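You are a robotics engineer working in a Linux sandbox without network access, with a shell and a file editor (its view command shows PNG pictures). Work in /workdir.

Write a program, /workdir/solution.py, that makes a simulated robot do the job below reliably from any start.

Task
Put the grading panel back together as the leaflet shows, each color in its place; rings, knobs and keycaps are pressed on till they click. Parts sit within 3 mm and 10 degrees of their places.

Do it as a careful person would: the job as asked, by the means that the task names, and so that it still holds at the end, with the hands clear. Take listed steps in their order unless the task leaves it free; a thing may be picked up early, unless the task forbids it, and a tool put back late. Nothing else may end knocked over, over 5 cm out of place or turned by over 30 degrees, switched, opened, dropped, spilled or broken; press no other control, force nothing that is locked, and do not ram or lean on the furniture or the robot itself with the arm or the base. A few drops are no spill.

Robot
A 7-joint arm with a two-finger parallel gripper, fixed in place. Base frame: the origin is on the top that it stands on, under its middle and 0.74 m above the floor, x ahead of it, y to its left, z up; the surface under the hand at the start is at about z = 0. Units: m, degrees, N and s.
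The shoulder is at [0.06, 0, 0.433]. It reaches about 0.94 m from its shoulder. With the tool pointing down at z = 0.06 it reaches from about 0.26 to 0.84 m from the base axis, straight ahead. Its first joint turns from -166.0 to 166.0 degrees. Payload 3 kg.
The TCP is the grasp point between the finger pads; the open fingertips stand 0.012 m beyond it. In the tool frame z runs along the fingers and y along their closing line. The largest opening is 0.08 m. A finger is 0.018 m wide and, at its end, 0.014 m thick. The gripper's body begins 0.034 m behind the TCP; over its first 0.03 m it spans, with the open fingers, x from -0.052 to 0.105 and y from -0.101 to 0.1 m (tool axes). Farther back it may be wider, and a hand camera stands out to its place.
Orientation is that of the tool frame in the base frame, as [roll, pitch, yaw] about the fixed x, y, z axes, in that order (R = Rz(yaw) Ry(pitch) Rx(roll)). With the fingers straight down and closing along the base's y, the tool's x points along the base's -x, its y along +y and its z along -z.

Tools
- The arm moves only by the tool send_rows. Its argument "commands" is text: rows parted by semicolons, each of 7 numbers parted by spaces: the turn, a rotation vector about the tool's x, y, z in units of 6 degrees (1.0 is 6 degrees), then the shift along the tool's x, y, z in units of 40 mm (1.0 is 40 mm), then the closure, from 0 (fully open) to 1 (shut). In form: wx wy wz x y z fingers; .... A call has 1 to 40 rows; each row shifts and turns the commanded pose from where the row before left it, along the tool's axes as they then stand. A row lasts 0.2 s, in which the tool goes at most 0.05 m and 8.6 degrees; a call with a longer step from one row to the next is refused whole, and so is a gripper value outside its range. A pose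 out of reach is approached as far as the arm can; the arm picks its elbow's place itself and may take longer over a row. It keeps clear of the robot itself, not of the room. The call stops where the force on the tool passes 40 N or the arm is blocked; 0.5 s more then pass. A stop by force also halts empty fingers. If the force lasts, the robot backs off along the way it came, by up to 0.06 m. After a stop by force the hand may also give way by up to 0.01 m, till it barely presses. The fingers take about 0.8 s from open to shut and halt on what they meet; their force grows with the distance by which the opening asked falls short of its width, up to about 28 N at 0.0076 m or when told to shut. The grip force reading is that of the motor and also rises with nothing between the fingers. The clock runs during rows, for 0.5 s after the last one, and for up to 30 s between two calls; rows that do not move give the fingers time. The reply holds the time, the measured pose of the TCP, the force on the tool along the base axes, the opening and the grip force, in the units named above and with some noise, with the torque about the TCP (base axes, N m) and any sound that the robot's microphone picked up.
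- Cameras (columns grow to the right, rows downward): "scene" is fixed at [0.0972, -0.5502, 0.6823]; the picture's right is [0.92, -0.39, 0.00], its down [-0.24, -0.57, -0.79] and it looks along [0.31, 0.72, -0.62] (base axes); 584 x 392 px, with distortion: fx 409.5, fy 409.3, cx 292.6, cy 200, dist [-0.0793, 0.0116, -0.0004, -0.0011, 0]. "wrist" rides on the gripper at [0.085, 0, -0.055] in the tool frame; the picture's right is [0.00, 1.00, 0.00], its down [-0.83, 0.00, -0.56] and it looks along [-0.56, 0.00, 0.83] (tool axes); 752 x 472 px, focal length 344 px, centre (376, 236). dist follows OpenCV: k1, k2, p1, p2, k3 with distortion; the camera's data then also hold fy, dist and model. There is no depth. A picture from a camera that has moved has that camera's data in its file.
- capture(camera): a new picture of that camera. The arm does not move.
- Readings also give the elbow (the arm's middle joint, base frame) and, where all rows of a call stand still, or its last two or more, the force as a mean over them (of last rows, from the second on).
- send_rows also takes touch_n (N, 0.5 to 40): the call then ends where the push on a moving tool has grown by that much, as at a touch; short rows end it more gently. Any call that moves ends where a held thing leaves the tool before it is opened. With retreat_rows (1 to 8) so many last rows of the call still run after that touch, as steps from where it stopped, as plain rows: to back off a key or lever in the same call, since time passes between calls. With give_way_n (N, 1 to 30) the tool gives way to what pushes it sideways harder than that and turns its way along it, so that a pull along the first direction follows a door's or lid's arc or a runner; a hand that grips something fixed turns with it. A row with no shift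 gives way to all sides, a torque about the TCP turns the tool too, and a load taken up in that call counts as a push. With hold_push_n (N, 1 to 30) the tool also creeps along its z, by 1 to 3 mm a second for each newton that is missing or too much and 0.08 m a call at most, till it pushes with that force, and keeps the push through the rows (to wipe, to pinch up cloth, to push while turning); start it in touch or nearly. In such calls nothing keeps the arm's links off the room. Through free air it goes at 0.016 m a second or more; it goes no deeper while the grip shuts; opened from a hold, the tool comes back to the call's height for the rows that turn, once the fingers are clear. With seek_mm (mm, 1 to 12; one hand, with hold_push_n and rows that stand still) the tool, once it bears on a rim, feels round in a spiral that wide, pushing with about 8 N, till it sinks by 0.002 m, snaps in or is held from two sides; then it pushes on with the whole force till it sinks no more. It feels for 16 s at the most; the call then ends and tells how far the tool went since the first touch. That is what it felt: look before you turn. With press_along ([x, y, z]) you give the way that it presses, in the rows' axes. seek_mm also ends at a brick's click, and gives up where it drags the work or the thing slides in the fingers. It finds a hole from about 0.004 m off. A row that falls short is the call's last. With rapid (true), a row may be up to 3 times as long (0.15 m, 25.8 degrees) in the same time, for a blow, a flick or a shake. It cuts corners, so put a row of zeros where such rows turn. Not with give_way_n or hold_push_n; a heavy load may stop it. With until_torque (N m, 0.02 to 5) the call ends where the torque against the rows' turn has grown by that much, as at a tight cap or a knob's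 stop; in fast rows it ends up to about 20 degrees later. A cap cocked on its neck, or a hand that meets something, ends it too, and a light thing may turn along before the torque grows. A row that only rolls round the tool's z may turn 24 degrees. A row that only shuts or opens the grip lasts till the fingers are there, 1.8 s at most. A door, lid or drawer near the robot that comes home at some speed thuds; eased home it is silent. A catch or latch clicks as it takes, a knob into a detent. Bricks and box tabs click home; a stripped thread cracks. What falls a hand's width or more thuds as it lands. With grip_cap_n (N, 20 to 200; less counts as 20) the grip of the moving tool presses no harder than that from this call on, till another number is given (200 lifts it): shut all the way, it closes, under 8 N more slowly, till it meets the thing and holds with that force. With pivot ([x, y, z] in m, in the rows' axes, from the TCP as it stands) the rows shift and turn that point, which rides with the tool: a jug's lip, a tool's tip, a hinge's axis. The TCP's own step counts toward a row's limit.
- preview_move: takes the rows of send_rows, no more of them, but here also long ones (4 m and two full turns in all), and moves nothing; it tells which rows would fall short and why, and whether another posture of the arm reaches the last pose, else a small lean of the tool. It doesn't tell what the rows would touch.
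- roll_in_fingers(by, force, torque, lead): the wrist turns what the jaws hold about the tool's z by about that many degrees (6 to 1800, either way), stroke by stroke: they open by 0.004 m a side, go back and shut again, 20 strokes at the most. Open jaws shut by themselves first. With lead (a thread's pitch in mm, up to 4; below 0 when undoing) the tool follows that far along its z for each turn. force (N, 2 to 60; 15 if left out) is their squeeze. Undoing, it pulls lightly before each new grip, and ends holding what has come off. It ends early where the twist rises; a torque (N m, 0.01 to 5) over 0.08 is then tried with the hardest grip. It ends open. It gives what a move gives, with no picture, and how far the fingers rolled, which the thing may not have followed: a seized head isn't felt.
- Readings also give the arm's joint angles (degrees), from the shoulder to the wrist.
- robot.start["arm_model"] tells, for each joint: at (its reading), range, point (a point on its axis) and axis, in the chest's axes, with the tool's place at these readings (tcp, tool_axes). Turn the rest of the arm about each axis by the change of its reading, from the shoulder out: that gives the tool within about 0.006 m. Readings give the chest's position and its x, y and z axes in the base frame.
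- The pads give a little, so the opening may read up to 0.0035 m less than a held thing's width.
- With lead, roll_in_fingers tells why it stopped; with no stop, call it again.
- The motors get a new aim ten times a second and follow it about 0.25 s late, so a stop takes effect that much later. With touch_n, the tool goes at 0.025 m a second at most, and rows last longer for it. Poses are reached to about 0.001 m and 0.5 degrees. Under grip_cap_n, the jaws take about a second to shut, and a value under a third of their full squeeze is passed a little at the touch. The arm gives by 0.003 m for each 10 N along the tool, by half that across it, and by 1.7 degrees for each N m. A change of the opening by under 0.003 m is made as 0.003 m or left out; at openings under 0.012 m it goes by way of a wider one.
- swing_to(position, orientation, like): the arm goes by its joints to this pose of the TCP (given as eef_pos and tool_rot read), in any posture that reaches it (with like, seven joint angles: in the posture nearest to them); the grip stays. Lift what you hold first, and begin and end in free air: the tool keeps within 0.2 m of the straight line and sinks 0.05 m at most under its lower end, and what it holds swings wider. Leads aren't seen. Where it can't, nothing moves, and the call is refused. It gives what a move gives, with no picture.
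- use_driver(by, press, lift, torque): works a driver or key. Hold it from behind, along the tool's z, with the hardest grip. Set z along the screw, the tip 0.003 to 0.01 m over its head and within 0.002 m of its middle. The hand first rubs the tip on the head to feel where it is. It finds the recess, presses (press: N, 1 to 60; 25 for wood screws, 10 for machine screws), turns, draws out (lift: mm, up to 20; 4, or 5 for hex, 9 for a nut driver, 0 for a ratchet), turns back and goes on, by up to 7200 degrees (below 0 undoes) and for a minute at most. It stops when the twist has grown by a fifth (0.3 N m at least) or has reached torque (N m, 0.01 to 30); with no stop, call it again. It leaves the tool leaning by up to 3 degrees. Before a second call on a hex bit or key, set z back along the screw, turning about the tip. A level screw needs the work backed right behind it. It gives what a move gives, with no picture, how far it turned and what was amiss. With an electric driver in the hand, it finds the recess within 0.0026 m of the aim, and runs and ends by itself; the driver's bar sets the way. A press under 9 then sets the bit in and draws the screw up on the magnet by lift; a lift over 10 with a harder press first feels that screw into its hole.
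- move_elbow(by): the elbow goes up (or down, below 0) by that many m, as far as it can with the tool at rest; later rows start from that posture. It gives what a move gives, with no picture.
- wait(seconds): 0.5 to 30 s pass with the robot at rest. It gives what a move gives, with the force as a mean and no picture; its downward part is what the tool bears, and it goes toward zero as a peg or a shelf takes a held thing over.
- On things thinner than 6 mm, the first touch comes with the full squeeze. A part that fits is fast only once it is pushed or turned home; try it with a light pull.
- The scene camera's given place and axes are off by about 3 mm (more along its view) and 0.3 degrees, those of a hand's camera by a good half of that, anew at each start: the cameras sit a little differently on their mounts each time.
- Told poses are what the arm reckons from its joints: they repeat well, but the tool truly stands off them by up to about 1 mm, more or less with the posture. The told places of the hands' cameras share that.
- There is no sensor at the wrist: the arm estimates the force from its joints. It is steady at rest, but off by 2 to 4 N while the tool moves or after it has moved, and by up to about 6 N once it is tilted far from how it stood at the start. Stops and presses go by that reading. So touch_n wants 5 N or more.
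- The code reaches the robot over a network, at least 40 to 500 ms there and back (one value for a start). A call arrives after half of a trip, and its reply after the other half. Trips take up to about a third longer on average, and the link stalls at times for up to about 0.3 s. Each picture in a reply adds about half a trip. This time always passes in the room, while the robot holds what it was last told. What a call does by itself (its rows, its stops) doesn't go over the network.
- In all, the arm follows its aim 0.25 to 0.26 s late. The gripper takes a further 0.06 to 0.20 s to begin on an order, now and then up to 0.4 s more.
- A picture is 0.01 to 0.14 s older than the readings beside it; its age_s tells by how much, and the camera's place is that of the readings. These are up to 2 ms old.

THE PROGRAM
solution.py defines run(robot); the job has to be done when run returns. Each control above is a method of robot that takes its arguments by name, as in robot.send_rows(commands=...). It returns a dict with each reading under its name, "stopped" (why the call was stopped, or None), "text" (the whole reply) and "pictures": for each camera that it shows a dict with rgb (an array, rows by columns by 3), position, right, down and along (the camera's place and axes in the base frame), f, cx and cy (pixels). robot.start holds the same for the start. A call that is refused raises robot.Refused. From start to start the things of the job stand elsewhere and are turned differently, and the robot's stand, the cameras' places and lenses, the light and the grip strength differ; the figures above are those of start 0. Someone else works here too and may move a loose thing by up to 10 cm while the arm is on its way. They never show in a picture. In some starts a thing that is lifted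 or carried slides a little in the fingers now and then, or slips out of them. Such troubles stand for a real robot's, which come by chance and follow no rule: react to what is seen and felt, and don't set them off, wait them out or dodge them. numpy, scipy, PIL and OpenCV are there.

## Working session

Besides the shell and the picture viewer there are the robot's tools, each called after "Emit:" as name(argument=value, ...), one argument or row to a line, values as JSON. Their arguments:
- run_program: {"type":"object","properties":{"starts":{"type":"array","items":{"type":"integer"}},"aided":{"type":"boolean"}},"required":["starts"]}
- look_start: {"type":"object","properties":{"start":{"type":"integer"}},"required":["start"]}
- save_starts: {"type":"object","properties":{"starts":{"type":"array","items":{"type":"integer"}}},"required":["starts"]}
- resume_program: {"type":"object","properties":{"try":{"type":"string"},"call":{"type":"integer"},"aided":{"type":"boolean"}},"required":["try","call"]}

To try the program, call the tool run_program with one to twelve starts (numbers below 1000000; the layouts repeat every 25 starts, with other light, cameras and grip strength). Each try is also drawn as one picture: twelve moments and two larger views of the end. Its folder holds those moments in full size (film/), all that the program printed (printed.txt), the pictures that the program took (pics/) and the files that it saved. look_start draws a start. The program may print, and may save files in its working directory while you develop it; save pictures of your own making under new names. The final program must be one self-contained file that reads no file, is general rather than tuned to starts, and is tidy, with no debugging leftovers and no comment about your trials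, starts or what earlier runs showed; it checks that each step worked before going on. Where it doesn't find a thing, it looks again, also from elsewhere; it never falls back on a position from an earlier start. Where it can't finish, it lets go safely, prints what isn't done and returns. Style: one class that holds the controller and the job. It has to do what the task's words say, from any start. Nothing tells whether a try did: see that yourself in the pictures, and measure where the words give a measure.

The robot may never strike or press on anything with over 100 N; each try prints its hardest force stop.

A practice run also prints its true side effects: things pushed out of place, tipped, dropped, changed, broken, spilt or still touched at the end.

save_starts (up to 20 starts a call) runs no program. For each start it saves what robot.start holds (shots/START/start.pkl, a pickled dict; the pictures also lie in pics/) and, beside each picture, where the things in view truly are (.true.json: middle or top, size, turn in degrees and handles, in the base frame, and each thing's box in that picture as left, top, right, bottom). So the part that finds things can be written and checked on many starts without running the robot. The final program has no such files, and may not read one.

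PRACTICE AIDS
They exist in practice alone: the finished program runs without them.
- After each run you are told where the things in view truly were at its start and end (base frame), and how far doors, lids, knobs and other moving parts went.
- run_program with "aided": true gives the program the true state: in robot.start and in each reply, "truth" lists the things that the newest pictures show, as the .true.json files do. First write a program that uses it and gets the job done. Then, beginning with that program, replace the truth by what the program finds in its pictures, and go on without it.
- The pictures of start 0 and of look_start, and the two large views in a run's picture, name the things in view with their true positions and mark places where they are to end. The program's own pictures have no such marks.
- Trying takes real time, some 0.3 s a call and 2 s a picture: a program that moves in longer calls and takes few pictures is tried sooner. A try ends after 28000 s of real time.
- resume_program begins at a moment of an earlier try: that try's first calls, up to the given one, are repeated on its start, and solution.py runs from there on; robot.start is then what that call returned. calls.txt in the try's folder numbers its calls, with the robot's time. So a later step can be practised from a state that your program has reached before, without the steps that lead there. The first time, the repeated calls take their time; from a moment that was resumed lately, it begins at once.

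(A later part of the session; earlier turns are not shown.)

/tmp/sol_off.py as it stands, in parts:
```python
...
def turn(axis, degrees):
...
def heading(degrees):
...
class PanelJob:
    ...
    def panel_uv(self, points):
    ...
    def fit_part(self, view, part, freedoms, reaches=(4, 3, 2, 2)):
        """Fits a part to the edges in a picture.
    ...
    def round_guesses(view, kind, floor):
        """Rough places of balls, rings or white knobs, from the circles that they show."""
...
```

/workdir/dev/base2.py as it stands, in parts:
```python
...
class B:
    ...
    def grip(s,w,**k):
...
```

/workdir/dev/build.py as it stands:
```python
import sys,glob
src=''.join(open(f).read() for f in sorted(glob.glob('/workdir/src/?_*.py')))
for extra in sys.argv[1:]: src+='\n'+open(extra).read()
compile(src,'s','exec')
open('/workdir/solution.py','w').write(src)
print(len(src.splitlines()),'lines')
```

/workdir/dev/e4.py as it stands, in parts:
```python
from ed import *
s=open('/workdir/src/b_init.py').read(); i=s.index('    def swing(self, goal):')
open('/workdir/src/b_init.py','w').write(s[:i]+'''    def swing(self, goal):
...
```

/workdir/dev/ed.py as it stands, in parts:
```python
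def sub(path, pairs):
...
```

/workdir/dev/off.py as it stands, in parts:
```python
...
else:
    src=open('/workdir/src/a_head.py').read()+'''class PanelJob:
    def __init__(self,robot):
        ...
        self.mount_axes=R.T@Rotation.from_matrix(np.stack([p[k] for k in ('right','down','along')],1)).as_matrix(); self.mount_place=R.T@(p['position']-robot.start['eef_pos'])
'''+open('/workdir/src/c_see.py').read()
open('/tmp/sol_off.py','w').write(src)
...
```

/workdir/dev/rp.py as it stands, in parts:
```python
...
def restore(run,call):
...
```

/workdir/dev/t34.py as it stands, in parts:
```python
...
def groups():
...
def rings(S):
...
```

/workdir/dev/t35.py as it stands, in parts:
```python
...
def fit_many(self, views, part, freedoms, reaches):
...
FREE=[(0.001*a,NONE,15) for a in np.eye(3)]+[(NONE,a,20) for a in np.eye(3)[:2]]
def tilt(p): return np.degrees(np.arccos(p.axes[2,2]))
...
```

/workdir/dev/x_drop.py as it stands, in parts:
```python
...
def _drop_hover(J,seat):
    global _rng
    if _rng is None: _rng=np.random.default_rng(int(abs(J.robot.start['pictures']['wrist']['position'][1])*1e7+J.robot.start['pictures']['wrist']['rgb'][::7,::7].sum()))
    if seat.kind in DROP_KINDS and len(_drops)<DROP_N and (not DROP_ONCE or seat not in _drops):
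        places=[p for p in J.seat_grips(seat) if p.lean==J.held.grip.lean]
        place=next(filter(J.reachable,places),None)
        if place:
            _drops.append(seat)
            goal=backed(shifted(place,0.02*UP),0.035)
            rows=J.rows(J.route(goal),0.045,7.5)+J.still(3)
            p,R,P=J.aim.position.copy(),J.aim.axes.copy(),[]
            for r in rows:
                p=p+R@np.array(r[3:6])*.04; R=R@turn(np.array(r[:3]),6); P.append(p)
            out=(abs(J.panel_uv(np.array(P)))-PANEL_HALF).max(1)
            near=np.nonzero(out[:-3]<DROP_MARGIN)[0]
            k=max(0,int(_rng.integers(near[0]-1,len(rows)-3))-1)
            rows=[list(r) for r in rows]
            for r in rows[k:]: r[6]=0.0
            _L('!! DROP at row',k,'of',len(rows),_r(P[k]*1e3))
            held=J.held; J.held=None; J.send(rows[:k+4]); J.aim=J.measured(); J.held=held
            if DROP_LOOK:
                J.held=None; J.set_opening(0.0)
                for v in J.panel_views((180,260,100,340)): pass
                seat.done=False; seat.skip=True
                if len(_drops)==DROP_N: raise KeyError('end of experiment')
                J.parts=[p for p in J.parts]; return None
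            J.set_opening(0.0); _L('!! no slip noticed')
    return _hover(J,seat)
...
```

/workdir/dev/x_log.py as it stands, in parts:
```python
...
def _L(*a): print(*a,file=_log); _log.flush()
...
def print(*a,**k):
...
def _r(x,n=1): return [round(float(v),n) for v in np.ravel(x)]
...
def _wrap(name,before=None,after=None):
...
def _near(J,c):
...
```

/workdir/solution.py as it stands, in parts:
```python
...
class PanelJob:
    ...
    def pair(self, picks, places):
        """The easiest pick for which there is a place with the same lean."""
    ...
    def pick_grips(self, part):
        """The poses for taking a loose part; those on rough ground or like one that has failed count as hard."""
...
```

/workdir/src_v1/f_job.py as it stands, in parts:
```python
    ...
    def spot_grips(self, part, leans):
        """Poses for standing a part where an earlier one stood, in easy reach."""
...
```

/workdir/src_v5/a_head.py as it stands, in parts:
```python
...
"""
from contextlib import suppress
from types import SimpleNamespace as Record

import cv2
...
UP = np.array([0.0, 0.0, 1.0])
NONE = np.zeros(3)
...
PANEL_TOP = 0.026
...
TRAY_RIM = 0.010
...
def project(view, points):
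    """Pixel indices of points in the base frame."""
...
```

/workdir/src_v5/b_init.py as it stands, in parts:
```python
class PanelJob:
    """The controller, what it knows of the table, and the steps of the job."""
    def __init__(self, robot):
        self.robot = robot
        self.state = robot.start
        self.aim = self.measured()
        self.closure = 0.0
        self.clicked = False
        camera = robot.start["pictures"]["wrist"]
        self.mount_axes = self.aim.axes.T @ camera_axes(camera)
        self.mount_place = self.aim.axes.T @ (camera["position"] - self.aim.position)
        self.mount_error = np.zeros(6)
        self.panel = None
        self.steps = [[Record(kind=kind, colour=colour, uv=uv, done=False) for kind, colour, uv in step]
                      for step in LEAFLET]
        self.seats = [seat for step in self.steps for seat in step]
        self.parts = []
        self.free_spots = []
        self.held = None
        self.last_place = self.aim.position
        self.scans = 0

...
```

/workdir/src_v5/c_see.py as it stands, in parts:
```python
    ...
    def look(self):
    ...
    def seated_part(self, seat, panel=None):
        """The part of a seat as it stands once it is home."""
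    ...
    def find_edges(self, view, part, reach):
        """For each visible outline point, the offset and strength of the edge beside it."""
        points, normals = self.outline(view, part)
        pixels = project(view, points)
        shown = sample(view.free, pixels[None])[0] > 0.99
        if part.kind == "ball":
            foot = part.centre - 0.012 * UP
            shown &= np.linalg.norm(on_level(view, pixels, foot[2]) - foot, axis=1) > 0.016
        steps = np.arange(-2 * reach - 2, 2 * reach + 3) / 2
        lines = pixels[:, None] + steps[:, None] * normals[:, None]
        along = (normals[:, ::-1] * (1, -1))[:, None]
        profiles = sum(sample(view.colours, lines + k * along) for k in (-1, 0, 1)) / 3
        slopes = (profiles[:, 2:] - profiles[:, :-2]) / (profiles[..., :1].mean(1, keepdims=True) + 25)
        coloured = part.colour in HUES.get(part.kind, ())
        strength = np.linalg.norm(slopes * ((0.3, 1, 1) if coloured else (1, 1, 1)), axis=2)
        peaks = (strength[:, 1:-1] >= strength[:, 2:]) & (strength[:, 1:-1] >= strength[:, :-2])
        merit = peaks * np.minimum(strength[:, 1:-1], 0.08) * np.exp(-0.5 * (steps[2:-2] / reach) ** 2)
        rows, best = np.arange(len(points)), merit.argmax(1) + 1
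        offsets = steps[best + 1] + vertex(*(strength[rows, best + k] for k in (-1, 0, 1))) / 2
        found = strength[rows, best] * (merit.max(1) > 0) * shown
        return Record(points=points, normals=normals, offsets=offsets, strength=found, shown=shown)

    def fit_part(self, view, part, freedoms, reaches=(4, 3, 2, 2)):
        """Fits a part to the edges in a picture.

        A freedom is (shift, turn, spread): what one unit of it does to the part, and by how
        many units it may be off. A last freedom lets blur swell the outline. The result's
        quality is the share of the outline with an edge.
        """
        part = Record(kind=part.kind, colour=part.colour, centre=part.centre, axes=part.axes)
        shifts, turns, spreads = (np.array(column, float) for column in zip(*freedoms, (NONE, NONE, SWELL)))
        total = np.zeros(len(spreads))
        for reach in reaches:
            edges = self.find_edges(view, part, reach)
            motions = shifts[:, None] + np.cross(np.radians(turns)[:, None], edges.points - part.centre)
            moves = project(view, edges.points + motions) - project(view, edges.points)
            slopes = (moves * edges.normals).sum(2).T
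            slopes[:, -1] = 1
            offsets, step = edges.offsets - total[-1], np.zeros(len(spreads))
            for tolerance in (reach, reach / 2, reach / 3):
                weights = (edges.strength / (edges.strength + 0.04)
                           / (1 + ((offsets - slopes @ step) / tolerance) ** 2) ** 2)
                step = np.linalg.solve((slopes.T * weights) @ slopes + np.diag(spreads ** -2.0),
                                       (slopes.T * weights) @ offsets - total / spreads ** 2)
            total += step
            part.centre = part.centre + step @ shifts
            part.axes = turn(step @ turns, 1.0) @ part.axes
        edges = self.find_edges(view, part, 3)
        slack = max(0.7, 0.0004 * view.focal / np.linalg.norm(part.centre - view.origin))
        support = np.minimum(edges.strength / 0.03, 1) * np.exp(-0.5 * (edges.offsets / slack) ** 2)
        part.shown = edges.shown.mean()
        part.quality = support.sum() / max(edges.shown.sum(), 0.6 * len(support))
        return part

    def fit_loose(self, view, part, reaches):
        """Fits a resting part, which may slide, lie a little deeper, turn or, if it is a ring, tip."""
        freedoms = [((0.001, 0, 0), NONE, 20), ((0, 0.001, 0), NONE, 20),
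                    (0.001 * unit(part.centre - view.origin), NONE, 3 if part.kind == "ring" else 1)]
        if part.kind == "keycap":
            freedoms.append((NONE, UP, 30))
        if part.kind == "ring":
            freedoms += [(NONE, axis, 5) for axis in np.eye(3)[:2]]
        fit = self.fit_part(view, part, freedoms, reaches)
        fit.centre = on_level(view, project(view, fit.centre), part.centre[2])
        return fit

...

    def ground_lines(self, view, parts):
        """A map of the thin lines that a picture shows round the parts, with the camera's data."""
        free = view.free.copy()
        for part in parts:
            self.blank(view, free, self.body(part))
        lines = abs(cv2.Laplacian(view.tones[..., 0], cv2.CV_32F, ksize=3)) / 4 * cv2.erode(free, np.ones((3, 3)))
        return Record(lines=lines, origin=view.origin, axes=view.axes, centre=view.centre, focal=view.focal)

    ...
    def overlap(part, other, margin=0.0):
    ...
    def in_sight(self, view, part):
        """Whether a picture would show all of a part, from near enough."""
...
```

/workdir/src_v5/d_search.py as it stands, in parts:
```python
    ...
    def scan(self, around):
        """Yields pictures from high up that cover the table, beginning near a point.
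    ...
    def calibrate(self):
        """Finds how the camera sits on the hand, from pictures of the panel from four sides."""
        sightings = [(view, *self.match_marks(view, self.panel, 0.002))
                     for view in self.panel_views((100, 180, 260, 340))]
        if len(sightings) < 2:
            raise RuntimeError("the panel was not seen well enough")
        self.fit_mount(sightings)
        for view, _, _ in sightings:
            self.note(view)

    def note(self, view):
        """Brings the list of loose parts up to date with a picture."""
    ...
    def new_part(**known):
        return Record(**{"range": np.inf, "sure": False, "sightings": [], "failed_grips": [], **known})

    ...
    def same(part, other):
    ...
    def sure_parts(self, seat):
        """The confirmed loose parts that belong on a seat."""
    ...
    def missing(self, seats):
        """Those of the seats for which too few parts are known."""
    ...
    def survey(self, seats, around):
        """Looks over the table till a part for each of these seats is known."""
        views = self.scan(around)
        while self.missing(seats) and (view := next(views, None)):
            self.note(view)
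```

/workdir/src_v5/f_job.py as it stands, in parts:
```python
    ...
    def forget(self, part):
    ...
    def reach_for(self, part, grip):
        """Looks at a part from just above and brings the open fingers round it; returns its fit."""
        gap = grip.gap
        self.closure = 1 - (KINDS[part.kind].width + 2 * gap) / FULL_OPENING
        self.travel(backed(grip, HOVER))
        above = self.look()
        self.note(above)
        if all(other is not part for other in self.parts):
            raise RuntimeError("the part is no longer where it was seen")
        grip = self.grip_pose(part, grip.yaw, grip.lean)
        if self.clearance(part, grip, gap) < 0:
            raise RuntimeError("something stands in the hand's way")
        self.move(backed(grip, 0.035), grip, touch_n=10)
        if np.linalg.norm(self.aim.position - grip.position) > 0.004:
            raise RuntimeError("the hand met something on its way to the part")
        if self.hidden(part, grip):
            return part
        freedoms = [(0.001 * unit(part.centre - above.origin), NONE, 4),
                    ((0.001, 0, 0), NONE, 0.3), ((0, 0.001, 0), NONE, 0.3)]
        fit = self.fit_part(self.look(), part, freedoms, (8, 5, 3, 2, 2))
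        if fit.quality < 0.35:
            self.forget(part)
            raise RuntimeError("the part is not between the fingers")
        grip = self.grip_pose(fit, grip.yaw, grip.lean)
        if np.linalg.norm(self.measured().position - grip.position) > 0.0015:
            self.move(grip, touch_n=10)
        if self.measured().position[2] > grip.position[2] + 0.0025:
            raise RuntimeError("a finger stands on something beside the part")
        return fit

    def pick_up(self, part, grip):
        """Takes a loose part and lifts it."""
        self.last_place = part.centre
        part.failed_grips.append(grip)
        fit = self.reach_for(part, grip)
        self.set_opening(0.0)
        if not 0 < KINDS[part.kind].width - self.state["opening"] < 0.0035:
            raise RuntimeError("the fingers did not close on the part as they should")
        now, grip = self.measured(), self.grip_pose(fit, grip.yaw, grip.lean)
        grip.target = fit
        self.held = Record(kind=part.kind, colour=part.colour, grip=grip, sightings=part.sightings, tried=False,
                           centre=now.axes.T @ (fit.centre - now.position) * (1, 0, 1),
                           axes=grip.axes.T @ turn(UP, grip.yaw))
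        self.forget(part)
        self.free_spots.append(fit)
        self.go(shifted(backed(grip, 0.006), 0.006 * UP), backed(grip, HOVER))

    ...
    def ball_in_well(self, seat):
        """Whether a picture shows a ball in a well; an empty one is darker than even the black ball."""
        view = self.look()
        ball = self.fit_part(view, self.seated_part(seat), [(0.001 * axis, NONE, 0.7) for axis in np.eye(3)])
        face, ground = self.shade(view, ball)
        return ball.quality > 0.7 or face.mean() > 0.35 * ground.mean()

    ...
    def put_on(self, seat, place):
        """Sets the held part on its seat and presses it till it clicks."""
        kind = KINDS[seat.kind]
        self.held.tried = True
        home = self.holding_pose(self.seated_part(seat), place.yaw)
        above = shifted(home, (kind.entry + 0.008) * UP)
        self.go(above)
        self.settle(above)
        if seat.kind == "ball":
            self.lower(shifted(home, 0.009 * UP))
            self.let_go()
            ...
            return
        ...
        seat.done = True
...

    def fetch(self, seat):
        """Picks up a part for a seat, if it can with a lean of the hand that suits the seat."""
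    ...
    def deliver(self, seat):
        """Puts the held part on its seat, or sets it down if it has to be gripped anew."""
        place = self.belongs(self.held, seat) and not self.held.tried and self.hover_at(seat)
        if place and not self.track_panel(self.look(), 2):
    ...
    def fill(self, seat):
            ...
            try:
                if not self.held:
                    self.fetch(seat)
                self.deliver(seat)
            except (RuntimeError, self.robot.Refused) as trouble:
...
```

```bash
cd /workdir && grep -H "Not done\|Stopped" runs/*/printed.txt | sed 's/runs\///; s/\/printed.txt:/ /' | awk '{k=$1; c[k]++; if(!(k in f)) f[k]=$0} END{for(k in c) print c[k], f[k]}' | sort -k2 | cut -c1-120
```

```text
1 010_start0 Not done: a purple keycap is not on its seat.
1 012_start26 Not done: a white knob is not on its seat.
8 012_start28 Not done: a red knob is not on its seat.
8 012_start30 Not done: a silver ring is not on its seat.
2 012_start32 Not done: a green knob is not on its seat.
5 012_start35 Not done: a red knob is not on its seat.
9 012_start37 Not done: a red knob is not on its seat.
6 012_start42 Not done: a silver ring is not on its seat.
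7 012_start43 Not done: a silver ring is not on its seat.
1 014_start70 Not done: a white knob is not on its seat.
1 015_start89 Not done: a silver ring is not on its seat.
20 016_start123 Not done: a black ball is not on its seat.
17 022_start500 Not done: one silver ring is not on its seat.
17 022_start501 Not done: one silver ring is not on its seat.
17 022_start503 Not done: one silver ring is not on its seat.
17 022_start507 Not done: one silver ring is not on its seat.
17 022_start510 Not done: one silver ring is not on its seat.
17 022_start513 Not done: one silver ring is not on its seat.
17 022_start517 Not done: one silver ring is not on its seat.
17 022_start522 Not done: one silver ring is not on its seat.
```

```bash
cd /workdir && grep -n -B6 -A10 "PRINT.*slipped" runs/015_start89/log.txt | cut -c1-190; grep -n "TRUTH new" runs/015_start89/log.txt; echo ------; grep -n -B8 -A10 "PRINT.*slipped" runs/016_start111/log.txt | cut -c1-190
```

```text
207-137 send_rows 2 {'touch_n': 10} t 223.0 [114.8, 751.5, 23.2] [-179.8, 0.0, -89.9] F [1.4, -0.1, 1.3] op 0.0722 0.0 J [82, 76, 5, 56, -7, 47, -1] stopped in row 2: the force on the tool c
208-138 send_rows 1 {} t 224.9 [115.2, 751.5, 23.2] [-179.8, 0.0, -89.9] F [2.1, 0.7, 0.2] op 0.0555 26.0 J [82, 76, 5, 56, -7, 47, -1]  
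209-139 send_rows 4 {} t 226.5 [115.0, 750.6, 77.6] [179.9, -0.2, -90.0] F [0.9, -1.0, -0.1] op 0.0555 26.5 J [81, 67, 5, 64, -7, 48, -1]  
210-   held [1.02, 0.0, 15.54] hover [114.2, 748.1, 11.0] q 0.87 close [114.3, 750.5, 7.7] q 0.79 L [1.03, 1.22, 1.24, 0.99]
211-140 preview 10 ok
212-141 send_rows 16 {} t 228.6 [122.6, 686.4, 97.4] [179.8, -0.1, -92.1] F [0.3, 1.3, -0.2] op 0.0008 0.0 J [79, 53, 5, 89, -7, 38, 1] stopped in row 4: the held thing left the tool; the co
213:PRINT silver ring: the part slipped out of the fingers
214-!! recover RuntimeError: the part slipped out of the fingers
215-142 send_rows 11 {} t 231.6 [107.5, 518.1, 330.0] [-179.9, -0.1, -92.0] F [1.0, 1.6, 0.3] op 0.0 20.4 J [72, 3, 12, 131, -1, 46, -2]  
216-143 swing_to 1 {'position': [0.11, 0.52, 0.33], 'orientation': [-180.0, -1.01, -95.21], 'like': [84.79, 0.0, 0.0, 140.0, 0.0, 60.0, 0.0]} t 232.8 [107.2, 518.3, 330.1] [179.9, -1.1, -95.
217-144 capture
218-   TRUTH new trackball ring [0.109, 0.691, 0.007] -19.0 0
219-   note 20 sure 14 missing [('silver', 'ring')]
220-145 swing_to 1 {'position': [0.12, 0.52, 0.33], 'orientation': [-180.0, 0.0, -97.0], 'like': [83.0, 0.0, 0.0, 140.0, 0.0, 60.0, 0.0]} t 235.0 [123.7, 516.1, 330.0] [179.9, -0.2, -97.1] F
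221-146 capture
222-   note 20 sure 14 missing [('silver', 'ring')]
223-147 swing_to 1 {'position': [0.11, 0.4, 0.33], 'orientation': [180.0, -6.08, -97.0], 'like': [83.0, 0.0, 0.0, 140.0, 0.0, 60.0, 0.0]} t 237.3 [108.7, 396.7, 330.4] [-179.8, -5.8, -97.0] 
--
237-157 send_rows 2 {'touch_n': 10} t 252.6 [108.5, 690.0, 22.6] [-179.1, 0.3, -90.1] F [0.7, 0.8, 2.6] op 0.0718 0.1 J [78, 63, 8, 82, -15, 34, 5] stopped in row 2: the force on the tool ch
238-158 send_rows 1 {} t 254.3 [108.2, 690.0, 22.7] [-179.3, 0.5, -90.1] F [1.5, -0.9, 3.3] op 0.0559 25.7 J [78, 63, 8, 82, -15, 34, 4]  
239-159 send_rows 4 {} t 255.9 [109.5, 688.5, 77.1] [179.9, -0.2, -90.1] F [0.8, 0.3, -0.8] op 0.0559 25.6 J [76, 56, 10, 87, -14, 37, 4]  
240-   held [1.17, -0.0, 14.78] hover [109.0, 686.8, 11.0] q 0.83 close [109.0, 689.0, 7.9] q 0.80 L [1.02, 1.25, 1.08]
241-160 preview 9 ok
242-161 send_rows 14 {} t 258.0 [181.5, 620.7, 97.2] [179.5, 0.0, -101.3] F [0.7, 0.5, 0.3] op 0.0 20.4 J [69, 45, 8, 104, -11, 30, 7] stopped in row 5: the held thing left the tool; the com
243:PRINT silver ring: the part slipped out of the fingers
244-!! recover RuntimeError: the part slipped out of the fingers
245-162 send_rows 11 {} t 261.0 [158.5, 502.7, 330.1] [179.8, 0.1, -101.2] F [1.8, 0.4, 0.0] op 0.0 20.1 J [62, 1, 16, 132, 0, 45, 0]  
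246-163 swing_to 1 {'position': [0.16, 0.5, 0.33], 'orientation': [180.0, -6.08, -101.08], 'like': [78.92, 0.0, 0.0, 140.0, 0.0, 60.0, 0.0]} t 262.4 [158.4, 503.4, 330.5] [179.9, -5.8, -101.
247-164 capture
248-   TRUTH new trackball ring [0.159, 0.64, 0.017] -7.0 12
249-   note 22 sure 14 missing [('silver', 'ring')]
250-165 swing_to 1 {'position': [0.25, 0.49, 0.33], 'orientation': [-180.0, 0.0, -111.0], 'like': [69.0, 0.0, 0.0, 140.0, 0.0, 60.0, 0.0]} t 264.5 [246.5, 485.6, 330.1] [179.8, 0.0, -111.0] 
251-166 capture
252-   note 23 sure 14 missing [('silver', 'ring')]
253-167 swing_to 1 {'position': [0.2, 0.37, 0.33], 'orientation': [-180.0, -6.08, -111.0], 'like': [69.0, 0.0, 0.0, 140.0, 0.0, 60.0, 0.0]} t 266.7 [203.2, 372.6, 329.8] [179.8, -5.9, -110.9
67:   TRUTH new black trackball [0.397, 0.416, 0.029] 58.0 24
184:   TRUTH new trackball ring [0.114, 0.752, 0.007] -16.0 0
218:   TRUTH new trackball ring [0.109, 0.691, 0.007] -19.0 0
248:   TRUTH new trackball ring [0.159, 0.64, 0.017] -7.0 12
960:   TRUTH new yellow keycap [0.339, 0.119, 0.012] -66.0 0
------
160-101 send_rows 3 {'touch_n': 10} t 159.7 [101.9, 714.2, 19.8] [180.0, -0.4, -90.1] F [0.4, 0.1, -0.6] op 0.0716 0.0 J [76, 69, 13, 72, -19, 40, 6]  
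161-102 capture
162-103 send_rows 2 {'touch_n': 10} t 161.3 [101.8, 716.0, 17.0] [180.0, -0.4, -90.1] F [0.3, -0.4, -0.8] op 0.0716 0.6 J [76, 69, 13, 71, -19, 40, 6]  
163-104 send_rows 1 {} t 167.0 [102.2, 716.1, 17.4] [180.0, -0.3, -90.1] F [0.6, -0.6, -1.2] op 0.0591 39.0 J [76, 69, 13, 71, -19, 40, 6]  
164-105 send_rows 4 {} t 168.6 [102.2, 716.7, 75.7] [179.1, -0.2, -90.3] F [0.1, 0.3, -4.6] op 0.0593 38.8 J [74, 61, 14, 77, -18, 42, 5]  
165-   held [-0.08, 0.0, 9.08] hover [101.4, 714.1, 11.0] q 0.58 close [101.4, 716.1, 8.3] q 0.49 L [1.17, 1.51, 1.29, 1.27]
166-106 preview 10 ok
167-107 send_rows 11 {} t 171.9 [268.4, 399.5, 102.7] [-179.4, 0.5, -119.6] F [0.4, 0.9, -0.3] op 0.0 27.3 J [54, 27, 4, 142, -17, 9, 16]  
168:PRINT silver ring: the part slipped out of the fingers
169-!! recover RuntimeError: the part slipped out of the fingers
170-108 send_rows 11 {} t 174.9 [221.3, 311.7, 331.1] [-179.8, -0.2, -120.0] F [0.8, -0.8, -0.9] op 0.0 27.3 J [49, -26, 14, 161, 8, 45, -3]  
171-109 swing_to 1 {'position': [0.22, 0.31, 0.33], 'orientation': [180.0, -8.23, -117.55], 'like': [62.45, 0.0, 0.0, 140.0, 0.0, 60.0, 0.0]} t 176.2 [221.8, 310.1, 329.8] [-179.9, -8.1, -11
172-110 capture
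173-   TRUTH new trackball ring [0.138, 0.608, 0.007] 94.0 0
174-   TRUTH new trackball ring [0.422, 0.579, 0.013] 89.0 0
175-   note 18 sure 15 missing [('silver', 'ring'), ('silver', 'ring')]
176-111 preview 9 ok
177-112 preview 10 ok
178--- pick ring silver [356.4, 670.2, 11.0] pose [356.4, 670.2, 21.0] yaw 240 twist 174 lean 0
```

```bash
cd /workdir && head -5 runs/020_start303/calls.txt | cut -c1-200; cat runs/020_start303/printed.txt | cut -c1-300 | head; cat runs/021_start408/printed.txt | cut -c1-300 | head -5; grep -h "held \[" runs/018*/log.txt | head -30 | cut -c1-150; grep -h -A6 "pick ring" runs/018*/log.txt | grep "send_rows 1 " | head -5 | cut -c1-200
```

```text
1 2.5 s swing_to
2 2.7 s preview_move
3 6.7 s send_rows
4 6.8 s capture
5 7.2 s preview_move
silver ring: the part slipped out of the fingers
silver ring: the part slipped out of the fingers
silver ring: the part slipped out of the fingers
   held [-0.28, 0.0, 7.14] hover [271.8, 585.6, 21.0] q 0.80 close [271.4, 585.8, 21.2] q 0.86 L [0.32, 0.27, 0.35, 0.31, 0.27, 0.35]
   held [0.1, -0.0, 8.5] hover [356.5, 582.2, 21.0] q 0.87 close [356.4, 582.7, 20.4] q 0.90 L [0.82, 0.89, 0.65, 0.82, 0.77, 0.89]
   held [-0.6, 0.0, 7.15] hover [187.1, 589.5, 21.0] q 0.98 close [186.8, 589.7, 20.7] q 0.89 L [1.36, 1.11, 1.35, 1.31, 1.21, 1.27]
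   held [0.3, 0.0, 10.34] hover [191.2, 688.9, 11.0] q 0.87 close [190.3, 688.7, 11.5] q 0.79 L [1.13, 1.09, 1.75, 1.4, 1.59]
   held [-0.7, -0.0, 9.35] hover [275.9, 685.3, 11.0] q 0.89 close [274.9, 685.2, 11.7] q 0.81 L [1.01, 1.07, 1.73, 1.15, 1.34, 1.14]
   held [0.44, -0.0, 8.95] hover [360.8, 681.8, 11.0] q 0.92 close [359.9, 681.4, 11.6] q 0.78 L [1.01, 1.07, 1.12, 1.14]
   held [0.52, 0.0, 7.2] hover [345.7, 55.9, 13.5] q 0.90 close [346.3, 56.2, 12.5] q 0.87 L [0.69, 0.68, 0.7, 0.65, 0.66]
   held [-2.59, 0.0, 9.52] hover [296.2, -13.7, 13.5] q 0.89 close [296.7, -13.4, 12.5] q 0.89 L [0.51, 0.59, 0.58, 0.58, 0.59, 0.61]
   held [0.51, -0.0, 7.28] hover [295.5, 125.8, 13.5] q 0.82 close [296.2, 126.4, 12.1] q 0.88 L [0.66, 0.77, 0.83, 0.7, 0.73, 0.67]
   held [-0.52, 0.0, 8.11] hover [395.3, 125.9, 13.5] q 0.77 close [395.8, 126.1, 12.8] q 0.62 L [1.61, 1.48, 1.55, 1.48, 1.5, 1.48]
   held [-4.72, -0.0, 9.1] hover [196.9, 55.4, 13.5] q 0.88 close [196.9, 56.0, 13.6] q 0.85 L [1.52, 1.51, 1.5, 1.49, 1.44]
   held [-0.27, -0.0, 8.01] hover [193.6, 688.0, 13.5] q 0.87 close [193.8, 688.8, 12.2] q 0.70 L [1.37, 1.52, 1.51, 1.5, 1.49, 1.44]
   held [0.03, -0.0, 7.01] hover [285.5, 123.6, 13.5] q 0.78 close [286.4, 124.1, 11.9] q 0.54 L [1.57, 1.51, 1.55]
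   held [-0.1, -0.0, 7.63] hover [396.2, 56.9, 11.5] q 0.85 close [396.5, 56.8, 10.8] q 0.75 L [0.77, 0.8, 0.82, 0.9, 0.87]
   held [-1.98, 0.0, 8.89] hover [245.9, 127.1, 11.5] q 0.82 close [246.1, 127.2, 10.6] q 0.81 L [1.02, 1.14, 1.0, 0.97, 1.0]
   held [0.6, 0.0, 7.31] hover [345.8, 127.0, 11.5] q 0.81 close [346.9, 127.1, 9.8] q 0.84 L [1.0, 1.02, 1.15, 1.02, 1.05, 1.07]
   held [-5.78, -0.0, 9.23] hover [197.0, -14.5, 11.5] q 0.64 close [196.9, -14.0, 10.7] q 0.75 L [1.11, 1.04, 1.09, 1.06, 1.02, 1.04]
   held [0.48, 0.0, 6.75] hover [297.9, 127.7, 10.1] q 0.85 close [297.5, 127.7, 10.4] q 0.81 L [1.07, 1.11, 1.04, 1.09, 1.06, 1.02]
   held [-0.57, -0.0, 8.37] hover [345.8, -13.5, 11.5] q 0.86 close [346.5, -13.2, 10.4] q 0.83 L [0.84, 0.79, 0.77, 0.74, 0.77, 0.83]
   held [-3.4, 0.0, 10.44] hover [246.8, -13.6, 11.5] q 0.88 close [246.9, -13.3, 10.3] q 0.80 L [0.72, 0.82, 0.79, 0.82, 0.91]
   held [-1.57, -0.0, 8.89] hover [296.2, 56.7, 11.5] q 0.92 close [296.3, 56.8, 11.3] q 0.81 L [0.6, 0.75, 0.76, 0.67, 0.68]
   held [-3.88, 0.0, 10.28] hover [196.6, 126.9, 11.5] q 0.75 close [196.6, 126.9, 11.5] q 0.75 L [0.9, 0.89, 0.77, 0.9, 0.78]
   held [-0.34, -0.0, 8.86] hover [294.3, 489.1, 21.0] q 0.75 close [294.8, 489.8, 19.9] q 0.95 L [0.32, 0.37, 0.27, 0.28, 0.27, 0.27]
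   held [-0.19, -0.0, 7.77] hover [379.0, 488.9, 21.0] q 0.86 close [379.3, 489.5, 20.1] q 0.87 L [0.82, 0.89, 0.73, 0.81, 0.7, 0.73]
   held [-1.0, -0.0, 8.23] hover [209.1, 489.0, 21.0] q 0.99 close [209.1, 489.6, 20.1] q 0.85 L [1.36, 1.22, 1.44, 1.3, 1.39, 1.36]
   held [-0.03, 0.0, 9.26] hover [293.4, 588.7, 11.0] q 0.85 close [293.1, 588.8, 11.3] q 0.80 L [1.11, 1.71, 1.14, 1.48, 1.19, 1.28]
   held [0.39, -0.0, 10.03] hover [215.7, 631.2, 11.0] q 0.89 close [215.9, 631.3, 10.9] q 0.87 L [1.12, 1.05, 1.62, 1.13, 1.27]
   held [0.07, -0.0, 9.95] hover [378.5, 588.7, 11.0] q 0.91 close [378.3, 588.2, 11.7] q 0.79 L [1.05, 1.06, 1.11, 1.12, 1.15, 1.17]
   held [-0.92, 0.0, 8.73] hover [283.2, 17.9, 13.5] q 0.81 close [284.2, 17.8, 11.9] q 0.86 L [0.63, 0.69, 0.72, 0.73, 0.69, 0.68]
   held [-1.58, 0.0, 8.53] hover [282.7, -121.7, 13.5] q 0.86 close [283.3, -122.4, 11.6] q 0.93 L [0.62, 0.65, 0.68, 0.62, 0.6, 0.65]
90 send_rows 1 {} t 133.2 [190.8, 688.6, 21.8] [179.9, 0.0, -135.1] F [-0.9, -0.8, -0.3] op 0.0558 31.8 J [74, 65, 5, 79, -8, 36, 39]  
124 send_rows 1 {} t 183.2 [359.6, 682.1, 20.6] [179.9, -0.2, -119.8] F [-0.2, -0.7, -0.4] op 0.0572 31.9 J [60, 74, 9, 60, -12, 46, 11]  
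91 send_rows 1 {} t 147.3 [293.2, 588.5, 20.6] [-179.7, 0.1, -149.9] F [-0.5, 1.4, 2.4] op 0.057 40.7 J [75, 56, -6, 98, 12, 25, 30]  
126 send_rows 1 {} t 207.6 [378.3, 588.3, 21.6] [179.9, 0.1, -119.9] F [-0.1, 0.3, 3.5] op 0.057 40.6 J [61, 60, 0, 89, 0, 30, 1]  
127 send_rows 1 {} t 205.7 [687.8, 146.2, 21.7] [179.8, 0.2, -179.7] F [2.2, -0.1, 0.7] op 0.0554 45.0 J [12, 57, 0, 96, 0, 26, 13]  
```

```bash
cd /workdir && cat > dev/t36.py <<'E'
import glob,re,collections
import numpy as np
# per kind: slide seen in the hand (truth) and grip force
D=collections.defaultdict(list)
for f in sorted(glob.glob('/workdir/runs/01[4-8]*/log.txt'))+sorted(glob.glob('/workdir/runs/022*/log.txt')):
    kind=None
    for l in open(f):
        if l.startswith('-- pick'): kind=l.split()[2]
        m=re.match(r'   inhand (.*) \[(.*)\] tilt (\S+)',l)
        if m: D[kind].append((f.split('/')[-2],eval(m.group(2)),float(m.group(3))))
for k,v in D.items():
    e=np.array([x[1] for x in v]); t=np.array([x[2] for x in v])
    print(k,len(v),'|e|>2.5:',[(x[0],x[1],x[2]) for x in v if np.abs(x[1]).max()>2.5 or (k!='ball' and x[2]>4)][:14])
E
python3 dev/t36.py
```

```text
ball 129 |e|>2.5: [('015_start83', (2.0, 2.0, -3.0), 1.0), ('015_start86', (-3.0, -2.0, 0.0), 1.0), ('015_start88', (3.0, -0.0, -0.0), 0.0), ('015_start88', (3.0, 0.0, 0.0), 2.0), ('015_start90', (3.0, 0.0, 2.0), 0.0), ('015_start90', (3.0, 0.0, 2.0), 1.0), ('015_start90', (3.0, 1.0, 1.0), 0.0), ('015_start91', (2.0, -0.0, 3.0), 4.0), ('016_start102', (3.0, 1.0, 2.0), 1.0), ('016_start102', (3.0, 1.0, 0.0), 1.0), ('016_start109', (-2.0, -3.0, 1.0), 1.0), ('016_start109', (-1.0, -3.0, 1.0), 1.0), ('016_start114', (0.0, -0.0, 3.0), 2.0), ('018_start123', (-3.0, 0.0, 2.0), 3.0)]
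ring 109 |e|>2.5: [('015_start83', (2.0, 3.0, -1.0), 0.0), ('015_start86', (-4.0, -4.0, -0.0), 1.0), ('015_start88', (3.0, 0.0, -1.0), 0.0), ('015_start88', (3.0, -0.0, -1.0), 0.0), ('015_start88', (3.0, -0.0, -1.0), 0.0), ('015_start90', (3.0, 1.0, -0.0), 0.0), ('015_start90', (3.0, 0.0, 0.0), 0.0), ('015_start90', (3.0, 1.0, -0.0), 0.0), ('015_start94', (2.0, -0.0, -3.0), 6.0), ('016_start102', (3.0, 2.0, -2.0), 0.0), ('016_start102', (3.0, 2.0, -1.0), 0.0), ('016_start102', (4.0, 2.0, -1.0), 0.0), ('016_start106', (2.0, 3.0, -1.0), 0.0), ('016_start106', (3.0, 2.0, -1.0), 0.0)]
knob 228 |e|>2.5: [('015_start84', (-3.0, -0.0, 2.0), 0.0), ('015_start86', (-0.0, -3.0, -0.0), 0.0), ('015_start86', (-3.0, -1.0, 1.0), 0.0), ('015_start88', (3.0, 1.0, 0.0), 0.0), ('015_start88', (3.0, 1.0, 1.0), 0.0), ('015_start88', (3.0, 0.0, 0.0), 0.0), ('015_start88', (3.0, -0.0, 1.0), 0.0), ('015_start90', (3.0, 0.0, 2.0), 0.0), ('015_start90', (3.0, 3.0, 1.0), 1.0), ('015_start90', (2.0, -0.0, 3.0), 0.0), ('015_start90', (3.0, 0.0, 1.0), 0.0), ('016_start102', (3.0, 0.0, -2.0), 0.0), ('016_start102', (3.0, 1.0, 1.0), 0.0), ('016_start102', (3.0, 1.0, 2.0), 0.0)]
keycap 140 |e|>2.5: [('015_start120', (1.0, 0.0, 3.0), 0.0), ('015_start83', (1.0, 3.0, 1.0), 1.0), ('015_start86', (-1.0, 0.0, 0.0), 8.0), ('015_start88', (3.0, -0.0, 0.0), 0.0), ('015_start88', (3.0, -1.0, 1.0), 0.0), ('015_start88', (3.0, 0.0, 2.0), 0.0), ('015_start89', (-3.0, 2.0, 0.0), 0.0), ('015_start90', (3.0, 2.0, 2.0), 1.0), ('015_start90', (3.0, -0.0, 1.0), 1.0), ('015_start91', (2.0, -1.0, 3.0), 1.0), ('016_start102', (3.0, 1.0, -2.0), 1.0), ('016_start102', (3.0, 1.0, 1.0), 0.0), ('016_start109', (-0.0, -3.0, 2.0), 0.0), ('016_start124', (-1.0, 3.0, 0.0), 0.0)]
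```

```bash
cd /workdir/dev && cat > t37.py <<'E'
from t35 import *
TILTS=[np.eye(3)]+[turn(heading(a),25) for a in range(0,360,60)]
def find2(J,views,floors=(0.012,0.032),n=4):
    fits=[]
    for v in views:
        for floor in floors:
            for k,(g,) in enumerate(J.round_guesses(v,'ring',floor)):
                if k>=n: break
                if any(f.quality>.6 and np.linalg.norm(f.centre-g.centre)<.025 for f in fits): continue
                S=[J.fit_part(v,Record(**dict(vars(g),axes=A)),FREE,(6,4,3,2)) for A in TILTS]
                for f in sorted(S,key=lambda f:-f.quality)[:2]:
                    if f.quality>.55: fits.append(fit_many(J,views,f,FREE,(8,5,3,2,2)))
    out=[]
    for f in sorted(fits,key=lambda f:-f.quality):
        if f.quality>.48 and all(np.linalg.norm(f.centre-o.centre)>.015 for o in out): out.append(f)
    return out
if __name__=='__main__':
  for run,caps in groups():
    R=[restore(run,c) for c in caps]; J=R[-1][0]; views=[r[1] for r in R]
    T=[t for t in rings([r[2] for r in R])]
    t0=time.time(); F=find2(J,views); s=''
    for t in T:
        m=[f for f in F if np.linalg.norm(f.centre-t['centre'])<.012]
        s+=' | z%d t%d: '%(t['centre'][2]*1e3,t['tilt'])+('q%.2f e%s t%d'%(m[0].quality,np.round((m[0].centre-t['centre'])*1e3).astype(int),tilt(m[0])) if m else 'MISS')
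        F=[f for f in F if not m or f is not m[0]]
    print(run[-3:],caps[0],'%.1fs'%(time.time()-t0),s,'EXTRA',[(np.round(J.panel_uv(f.centre)*1e3).astype(int).tolist(),int(f.centre[2]*1e3),int(tilt(f)),round(float(f.quality),2)) for f in F])
E
python3 t37.py
```

```text
500 97 1.4s  | z11 t0: MISS | z34 t0: q0.79 e[ 0 -1  0] t0 | z11 t0: q0.88 e[-2 -2  0] t0 EXTRA []
500 122 1.2s  | z36 t5: q0.85 e[ 0 -1  0] t5 | z34 t0: q0.75 e[ 0 -1  0] t1 | z11 t0: q0.87 e[-2 -1  0] t0 EXTRA []
500 160 1.1s  | z36 t5: q0.81 e[ 0 -1  0] t5 | z34 t0: q0.76 e[-1 -1  1] t0 | z15 t8: q0.75 e[-2 -1  0] t9 EXTRA []
501 102 1.5s  | z36 t1: q0.78 e[-1  0  0] t1 | z11 t0: q0.58 e[-1  2 -1] t0 | z11 t0: q0.91 e[-1  1  0] t0 EXTRA []
501 129 1.6s  | z36 t3: MISS | z45 t28: q0.80 e[-2  0  1] t27 | z11 t0: q0.94 e[-1  1  0] t0 EXTRA []
501 156 1.4s  | z36 t3: MISS | z45 t28: q0.80 e[-2  0  1] t27 | z33 t0: q0.76 e[-1  1  0] t1 EXTRA []
503 96 1.4s  | z11 t0: MISS | z42 t19: q0.83 e[-1  1 -1] t19 | z11 t0: q0.92 e[-1  2 -2] t0 EXTRA []
503 121 1.3s  | z43 t20: q0.84 e[-1  1 -1] t20 | z42 t19: q0.84 e[-1  2 -1] t18 | z11 t0: q0.91 e[-2  1 -1] t0 EXTRA []
503 146 1.3s  | z43 t20: q0.86 e[-1  1 -1] t20 | z42 t19: q0.85 e[-1  2 -1] t18 | z24 t28: q0.74 e[-1  1 -2] t27 EXTRA []
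507 104 1.4s  | z36 t6: q0.86 e[ 1  1 -1] t5 | z11 t0: MISS | z11 t0: q0.54 e[ 3  1 -2] t0 EXTRA []
507 131 1.5s  | z36 t0: q0.84 e[ 1  1 -1] t0 | z42 t19: q0.89 e[ 1  1 -1] t19 | z11 t0: q0.54 e[ 2  0 -2] t0 EXTRA []
507 158 1.7s  | z36 t0: q0.84 e[ 1  1 -1] t0 | z42 t19: q0.86 e[2 1 0] t19 | z7 t180: MISS EXTRA []
510 99 1.4s  | z36 t5: q0.87 e[-1  1  0] t5 | z11 t0: q0.79 e[0 2 1] t0 | z11 t0: q0.59 e[-3  1  3] t0 EXTRA []
510 125 1.2s  | z36 t5: q0.84 e[-1  0  0] t5 | z36 t5: q0.88 e[-1  1  1] t5 | z11 t0: q0.58 e[1 1 1] t0 EXTRA []
510 152 1.2s  | z36 t5: q0.72 e[-1  1  0] t5 | z36 t5: q0.89 e[-1  1  0] t5 | z44 t23: q0.83 e[-1  1  0] t23 EXTRA []
513 104 1.6s  | z26 t17: MISS | z11 t0: q0.83 e[-2  1  1] t0 | z11 t0: q0.91 e[-2  2  0] t0 EXTRA []
513 129 1.6s  | z26 t17: MISS | z15 t9: MISS | z11 t0: q0.87 e[-2  2  1] t0 EXTRA []
513 154 1.6s  | z26 t17: MISS | z15 t9: MISS | z28 t23: MISS EXTRA []
517 106 1.6s  | z7 t0: q0.78 e[ 1 -1  0] t3 | z11 t0: q0.52 e[ 1  2 -2] t0 | z11 t0: MISS EXTRA []
517 134 1.4s  | z7 t0: q0.77 e[1 0 0] t3 | z35 t3: q0.89 e[ 2  0 -1] t3 | z11 t0: MISS EXTRA []
517 161 1.4s  | z7 t0: q0.77 e[1 0 0] t2 | z35 t3: q0.89 e[2 0 0] t3 | z26 t48: MISS EXTRA []
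522 96 1.9s  | z7 t180: q0.53 e[-1 -1 -4] t14 | z11 t0: q0.57 e[-1  0  0] t0 | z11 t0: MISS EXTRA []
522 123 1.5s  | z7 t180: q0.48 e[-1 -1 -3] t14 | z34 t0: q0.81 e[ 0 -1  1] t0 | z11 t0: MISS EXTRA []
522 150 1.5s  | z7 t180: q0.51 e[-1 -1 -4] t14 | z34 t0: q0.73 e[ 0 -1  1] t1 | z42 t18: q0.80 e[ 0 -1  0] t18 EXTRA []
```

```bash
cd /workdir/dev && cat ed.py && cat > /tmp/e.py <<'E'
import sys; sys.path.insert(0,'/workdir/dev')
from ed import sub
sub('/workdir/src/a_head.py',[("from contextlib import suppress\n","from contextlib import suppress\nfrom itertools import islice\n")])
sub('/workdir/src/b_init.py',[("        self.free_spots = []\n","        self.free_spots = []\n        self.stray_grips = []\n")])
sub('/workdir/src/c_see.py',[
('''        return Record(points=points, normals=normals, offsets=offsets, strength=found, shown=shown)

    def fit_part(self, view, part, freedoms, reaches=(4, 3, 2, 2)):
        """Fits a part to the edges in a picture.
''','''        slack = max(0.7, 0.0004 * view.focal / np.linalg.norm(part.centre - view.origin))
        return Record(view=view, points=points, normals=normals, offsets=offsets, strength=found, shown=shown,
                      support=np.minimum(found / 0.03, 1) * np.exp(-0.5 * (offsets / slack) ** 2))

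    def fit_part(self, views, part, freedoms, reaches=(4, 3, 2, 2)):
        """Fits a part to the edges in one or more pictures.
'''),
('''            edges = self.find_edges(view, part, reach)
            motions = shifts[:, None] + np.cross(np.radians(turns)[:, None], edges.points - part.centre)
            moves = project(view, edges.points + motions) - project(view, edges.points)
            slopes = (moves * edges.normals).sum(2).T
            slopes[:, -1] = 1
            offsets, step = edges.offsets - total[-1], np.zeros(len(spreads))
            for tolerance in (reach, reach / 2, reach / 3):
                weights = (edges.strength / (edges.strength + 0.04)
                           / (1 + ((offsets - slopes @ step) / tolerance) ** 2) ** 2)
''','''            columns = []
            for view in views:
                edges = self.find_edges(view, part, reach)
                motions = shifts[:, None] + np.cross(np.radians(turns)[:, None], edges.points - part.centre)
                moves = project(view, edges.points + motions) - project(view, edges.points)
                columns.append(((moves * edges.normals).sum(2).T, edges.offsets - total[-1], edges.strength))
            slopes, offsets, strength = map(np.concatenate, zip(*columns))
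            slopes[:, -1] = 1
            step = np.zeros(len(spreads))
            for tolerance in (reach, reach / 2, reach / 3):
                weights = strength / (strength + 0.04) / (1 + ((offsets - slopes @ step) / tolerance) ** 2) ** 2
'''),
('''        edges = self.find_edges(view, part, 3)
        slack = max(0.7, 0.0004 * view.focal / np.linalg.norm(part.centre - view.origin))
        support = np.minimum(edges.strength / 0.03, 1) * np.exp(-0.5 * (edges.offsets / slack) ** 2)
        part.shown = edges.shown.mean()
        part.quality = support.sum() / max(edges.shown.sum(), 0.6 * len(support))
''','''        outlines = [self.find_edges(view, part, 3) for view in views]
        part.shown = np.mean([edges.shown for edges in outlines])
        part.quality = np.mean([edges.support for edges in outlines]) / max(part.shown, 0.6)
'''),
("Record(view=view, points","Record(points"),
("fit = self.fit_part(view, part, freedoms, reaches)","fit = self.fit_part([view], part, freedoms, reaches)"),
('''    def ground_lines(self''','''    def detect_stray(self, views):
        """An unknown ring that the newest picture shows and others agree on, be it tipped or up on something."""
        freedoms = [(0.001 * axis, NONE, 15) for axis in np.eye(3)] + [(NONE, axis, 20) for axis in np.eye(3)[:2]]
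        tips = [np.eye(3)] + [turn(heading(bearing), 25) for bearing in range(0, 360, 60)]
        known = self.sure_parts(self.steps[1][0]) + [self.seated_part(seat) for seat in self.steps[1] if seat.done]
        for floor in (TRAY_RIM, PANEL_TOP + 0.006):
            for [guess] in islice(self.round_guesses(views[0], "ring", floor), 6):
                starts = [Record(kind="ring", colour="silver", centre=guess.centre, axes=axes) for axes in tips]
                fits = [self.fit_part(views[:1], start, freedoms, (6, 4, 3, 2)) for start in starts]
                for rough in sorted(fits, key=lambda fit: -fit.quality)[:2]:
                    seeing = [view for view in views if self.in_sight(view, rough)]
                    if rough.quality > 0.55 and len(seeing) > 2:
                        fit = self.fit_part(seeing, rough, freedoms, (8, 5, 3, 2, 2))
                        if fit.quality > 0.62 and not any(self.same(fit, ring) for ring in known):
                            return self.new_part(**vars(fit), stray=True, failed_grips=self.stray_grips)
        return None

    def ground_lines(self'''),
])
sub('/workdir/src/d_search.py',[
('''Record(**{"range": np.inf, "sure": False, "sightings"''','''Record(**{"range": np.inf, "sure": False, "stray": False, "sightings"'''),
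('''            self.note(view)

''' if False else '''        while self.missing(seats) and (view := next(views, None)):
            self.note(view)
''','''        while self.missing(seats) and (view := next(views, None)):
            self.note(view)

    def find_stray(self, seats):
        """Looks for a ring that these seats lack; returns it if it doesn't just lie flat on the table."""
        views, recent = self.scan(self.last_place), []
        while self.missing(seats) and (view := next(views, None)):
            self.note(view)
            recent = [view] + recent[:7]
            if self.missing(seats) and (ring := self.detect_stray(recent)):
                self.parts = [part for part in self.parts if part.sure or not self.overlap(part, ring)]
                return ring
        return None
'''),
])
sub('/workdir/src/f_job.py',[
('''        self.note(above)
        if all(other is not part for other in self.parts):
            raise RuntimeError("the part is no longer where it was seen")
''','''        if part.stray:
            vars(part).update(vars(self.fit_part([above], part, [(0.001 * axis, NONE, 1) for axis in np.eye(3)])))
            present = part.quality > 0.45
        else:
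            self.note(above)
            present = any(other is part for other in self.parts)
        if not present:
            raise RuntimeError("the part is no longer where it was seen")
'''),
("self.fit_part(self.look(), part,","self.fit_part([self.look()], part,"),
("self.fit_part(view, self.seated_part(seat)","self.fit_part([view], self.seated_part(seat)"),
('''sightings=part.sightings, tried=False,
                           centre=now.axes.T @ (fit.centre - now.position) * (1, 0, 1),
                           axes=grip.axes.T @ turn(UP, grip.yaw))
        self.forget(part)
        self.free_spots.append(fit)
''','''sightings=part.sightings, askew=part.stray,
                           centre=now.axes.T @ (fit.centre - now.position) * (1, 0, 1),
                           axes=grip.axes.T @ turn(UP, grip.yaw))
        self.forget(part)
        if not part.stray:
            self.free_spots.append(fit)
'''),
("self.held.tried = True","self.held.askew = True"),
("not self.held.tried and","not self.held.askew and"),
('''    def fetch(self, seat):''','''    def fetch_stray(self):
        """Picks up a ring that has fallen on or against something, across its level diameter; true if so."""
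        ring = len(self.stray_grips) < 6 and self.find_stray([seat for seat in self.steps[1] if not seat.done])
        picks = [pick for pick in self.pick_grips(ring) if abs(ring.axes[:, 2] @ pick.axes[:, 1]) < 0.15] if ring else []
        pick = picks and self.pair(picks, self.spot_grips(ring, {pick.lean for pick in picks}))
        if pick:
            self.pick_up(ring, pick)
        return bool(pick)

    def fetch(self, seat):'''),
('''                if not self.held:
                    self.fetch(seat)
''','''                if not self.held and not (seat.kind == "ring" and self.fetch_stray()):
                    self.fetch(seat)
'''),
])
E
python3 /tmp/e.py && cat > x_drop2.py <<'E'
DROP_KINDS=('ring',); DROP_N=2; DROP_ONCE=True; DROP_MARGIN=1.0; DROP_LOOK=False
_fill=PanelJob.fill
def _f(J,seat):
    if seat.kind in('knob','keycap'): raise KeyError('end')
    _fill(J,seat)
PanelJob.fill=_f
PATIENCE=900
_wrap('detect_stray',None,lambda J,r,v:r and _L('!! stray',_r(r.centre*1e3),'tilt %.0f q %.2f'%(np.degrees(np.arccos(r.axes[2,2])),r.quality),len(v),_near(J,r.centre)))
_run2=run
def run(robot):
    try: _run2(robot)
    except KeyError: pass
E
sed -i 's/max(0,int(_rng.integers(near\[0\]-1,len(rows)-3))-1)/max(0,int(_rng.integers(near[0],len(rows)-4))-1)/' x_drop.py
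cd .. && python3 dev/build.py dev/x_log.py dev/x_drop.py dev/x_drop2.py && python3 -m pyflakes solution.py 2>/dev/null | head
```

```text
def sub(path, pairs):
    path='/workdir/'+path
    s=open(path).read()
    for a,b in pairs:
        assert s.count(a)==1,(path,a,s.count(a))
        s=s.replace(a,b)
    open(path,'w').write(s)
def cut(path,a,b,new=''):
    path='/workdir/'+path
    s=open(path).read(); i=s.index(a); j=s.index(b,i); open(path,'w').write(s[:i]+new+s[j:])Traceback (most recent call last):
  File "/tmp/e.py", line 3, in <module>
    sub('/workdir/src/a_head.py',[("from contextlib import suppress\n","from contextlib import suppress\nfrom itertools import islice\n")])
    ~~~^^^^^^^^^^^^^^^^^^^^^^^^^^^^^^^^^^^^^^^^^^^^^^^^^^^^^^^^^^^^^^^^^^^^^^^^^^^^^^^^^^^^^^^^^^^^^^^^^^^^^^^^^^^^^^^^^^^^^^^^^^^^^^^^^^^^
  File "/workdir/dev/ed.py", line 3, in sub
    s=open(path).read()
      ~~~~^^^^^^
FileNotFoundError: [Errno 2] No such file or directory: '/workdir//workdir/src/a_head.py'
Traceback (most recent call last):
  File "/workdir/dev/build.py", line 3, in <module>
    for extra in sys.argv[1:]: src+='\n'+open(extra).read()
                                         ~~~~^^^^^^^
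FileNotFoundError: [Errno 2] No such file or directory: 'dev/x_drop2.py'
```

```bash
cd /workdir/dev && sed -i "s#'/workdir/src/#'src/#" /tmp/e.py && python3 /tmp/e.py && cat > x_drop2.py <<'E'
DROP_KINDS=('ring',); DROP_N=2; DROP_ONCE=True; DROP_MARGIN=1.0; DROP_LOOK=False
_fill=PanelJob.fill
def _f(J,seat):
    if seat.kind in('knob','keycap'): raise KeyError('end')
    _fill(J,seat)
PanelJob.fill=_f
PATIENCE=900
_wrap('detect_stray',None,lambda J,r,v:r and _L('!! stray',_r(r.centre*1e3),'tilt %.0f q %.2f'%(np.degrees(np.arccos(r.axes[2,2])),r.quality),len(v),_near(J,r.centre)))
_run2=run
def run(robot):
    try: _run2(robot)
    except KeyError: pass
E
grep -n "rng.integers" x_drop.py; cd .. && python3 dev/build.py dev/x_log.py dev/x_drop.py dev/x_drop2.py && cat > dev/t38.py <<'E'
from t34 import *
for run,caps in groups()[:12:2]:
    R=[restore(run,c) for c in caps]; J=R[-1][0]; views=[r[1] for r in R]
    for p in J.parts: p.stray=False
    t=time.time(); r=J.detect_stray(views[::-1]); print(run,r and (np.round(r.centre*1e3),round(r.quality,2)),round(time.time()-t,2))
E
cd dev && python3 t38.py
```

```text
19:            k=max(0,int(_rng.integers(near[0],len(rows)-4))-1)
1496 lines
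022_start500 (array([374., 353.,  34.]), np.float64(0.77)) 0.18
022_start500 (array([373., 353.,  34.]), np.float64(0.74)) 0.14
022_start501 None 0.51
022_start503 (array([ 423., -103.,   41.]), np.float64(0.83)) 0.14
022_start503 (array([437., -47.,  42.]), np.float64(0.86)) 0.17
022_start507 None 0.52
```

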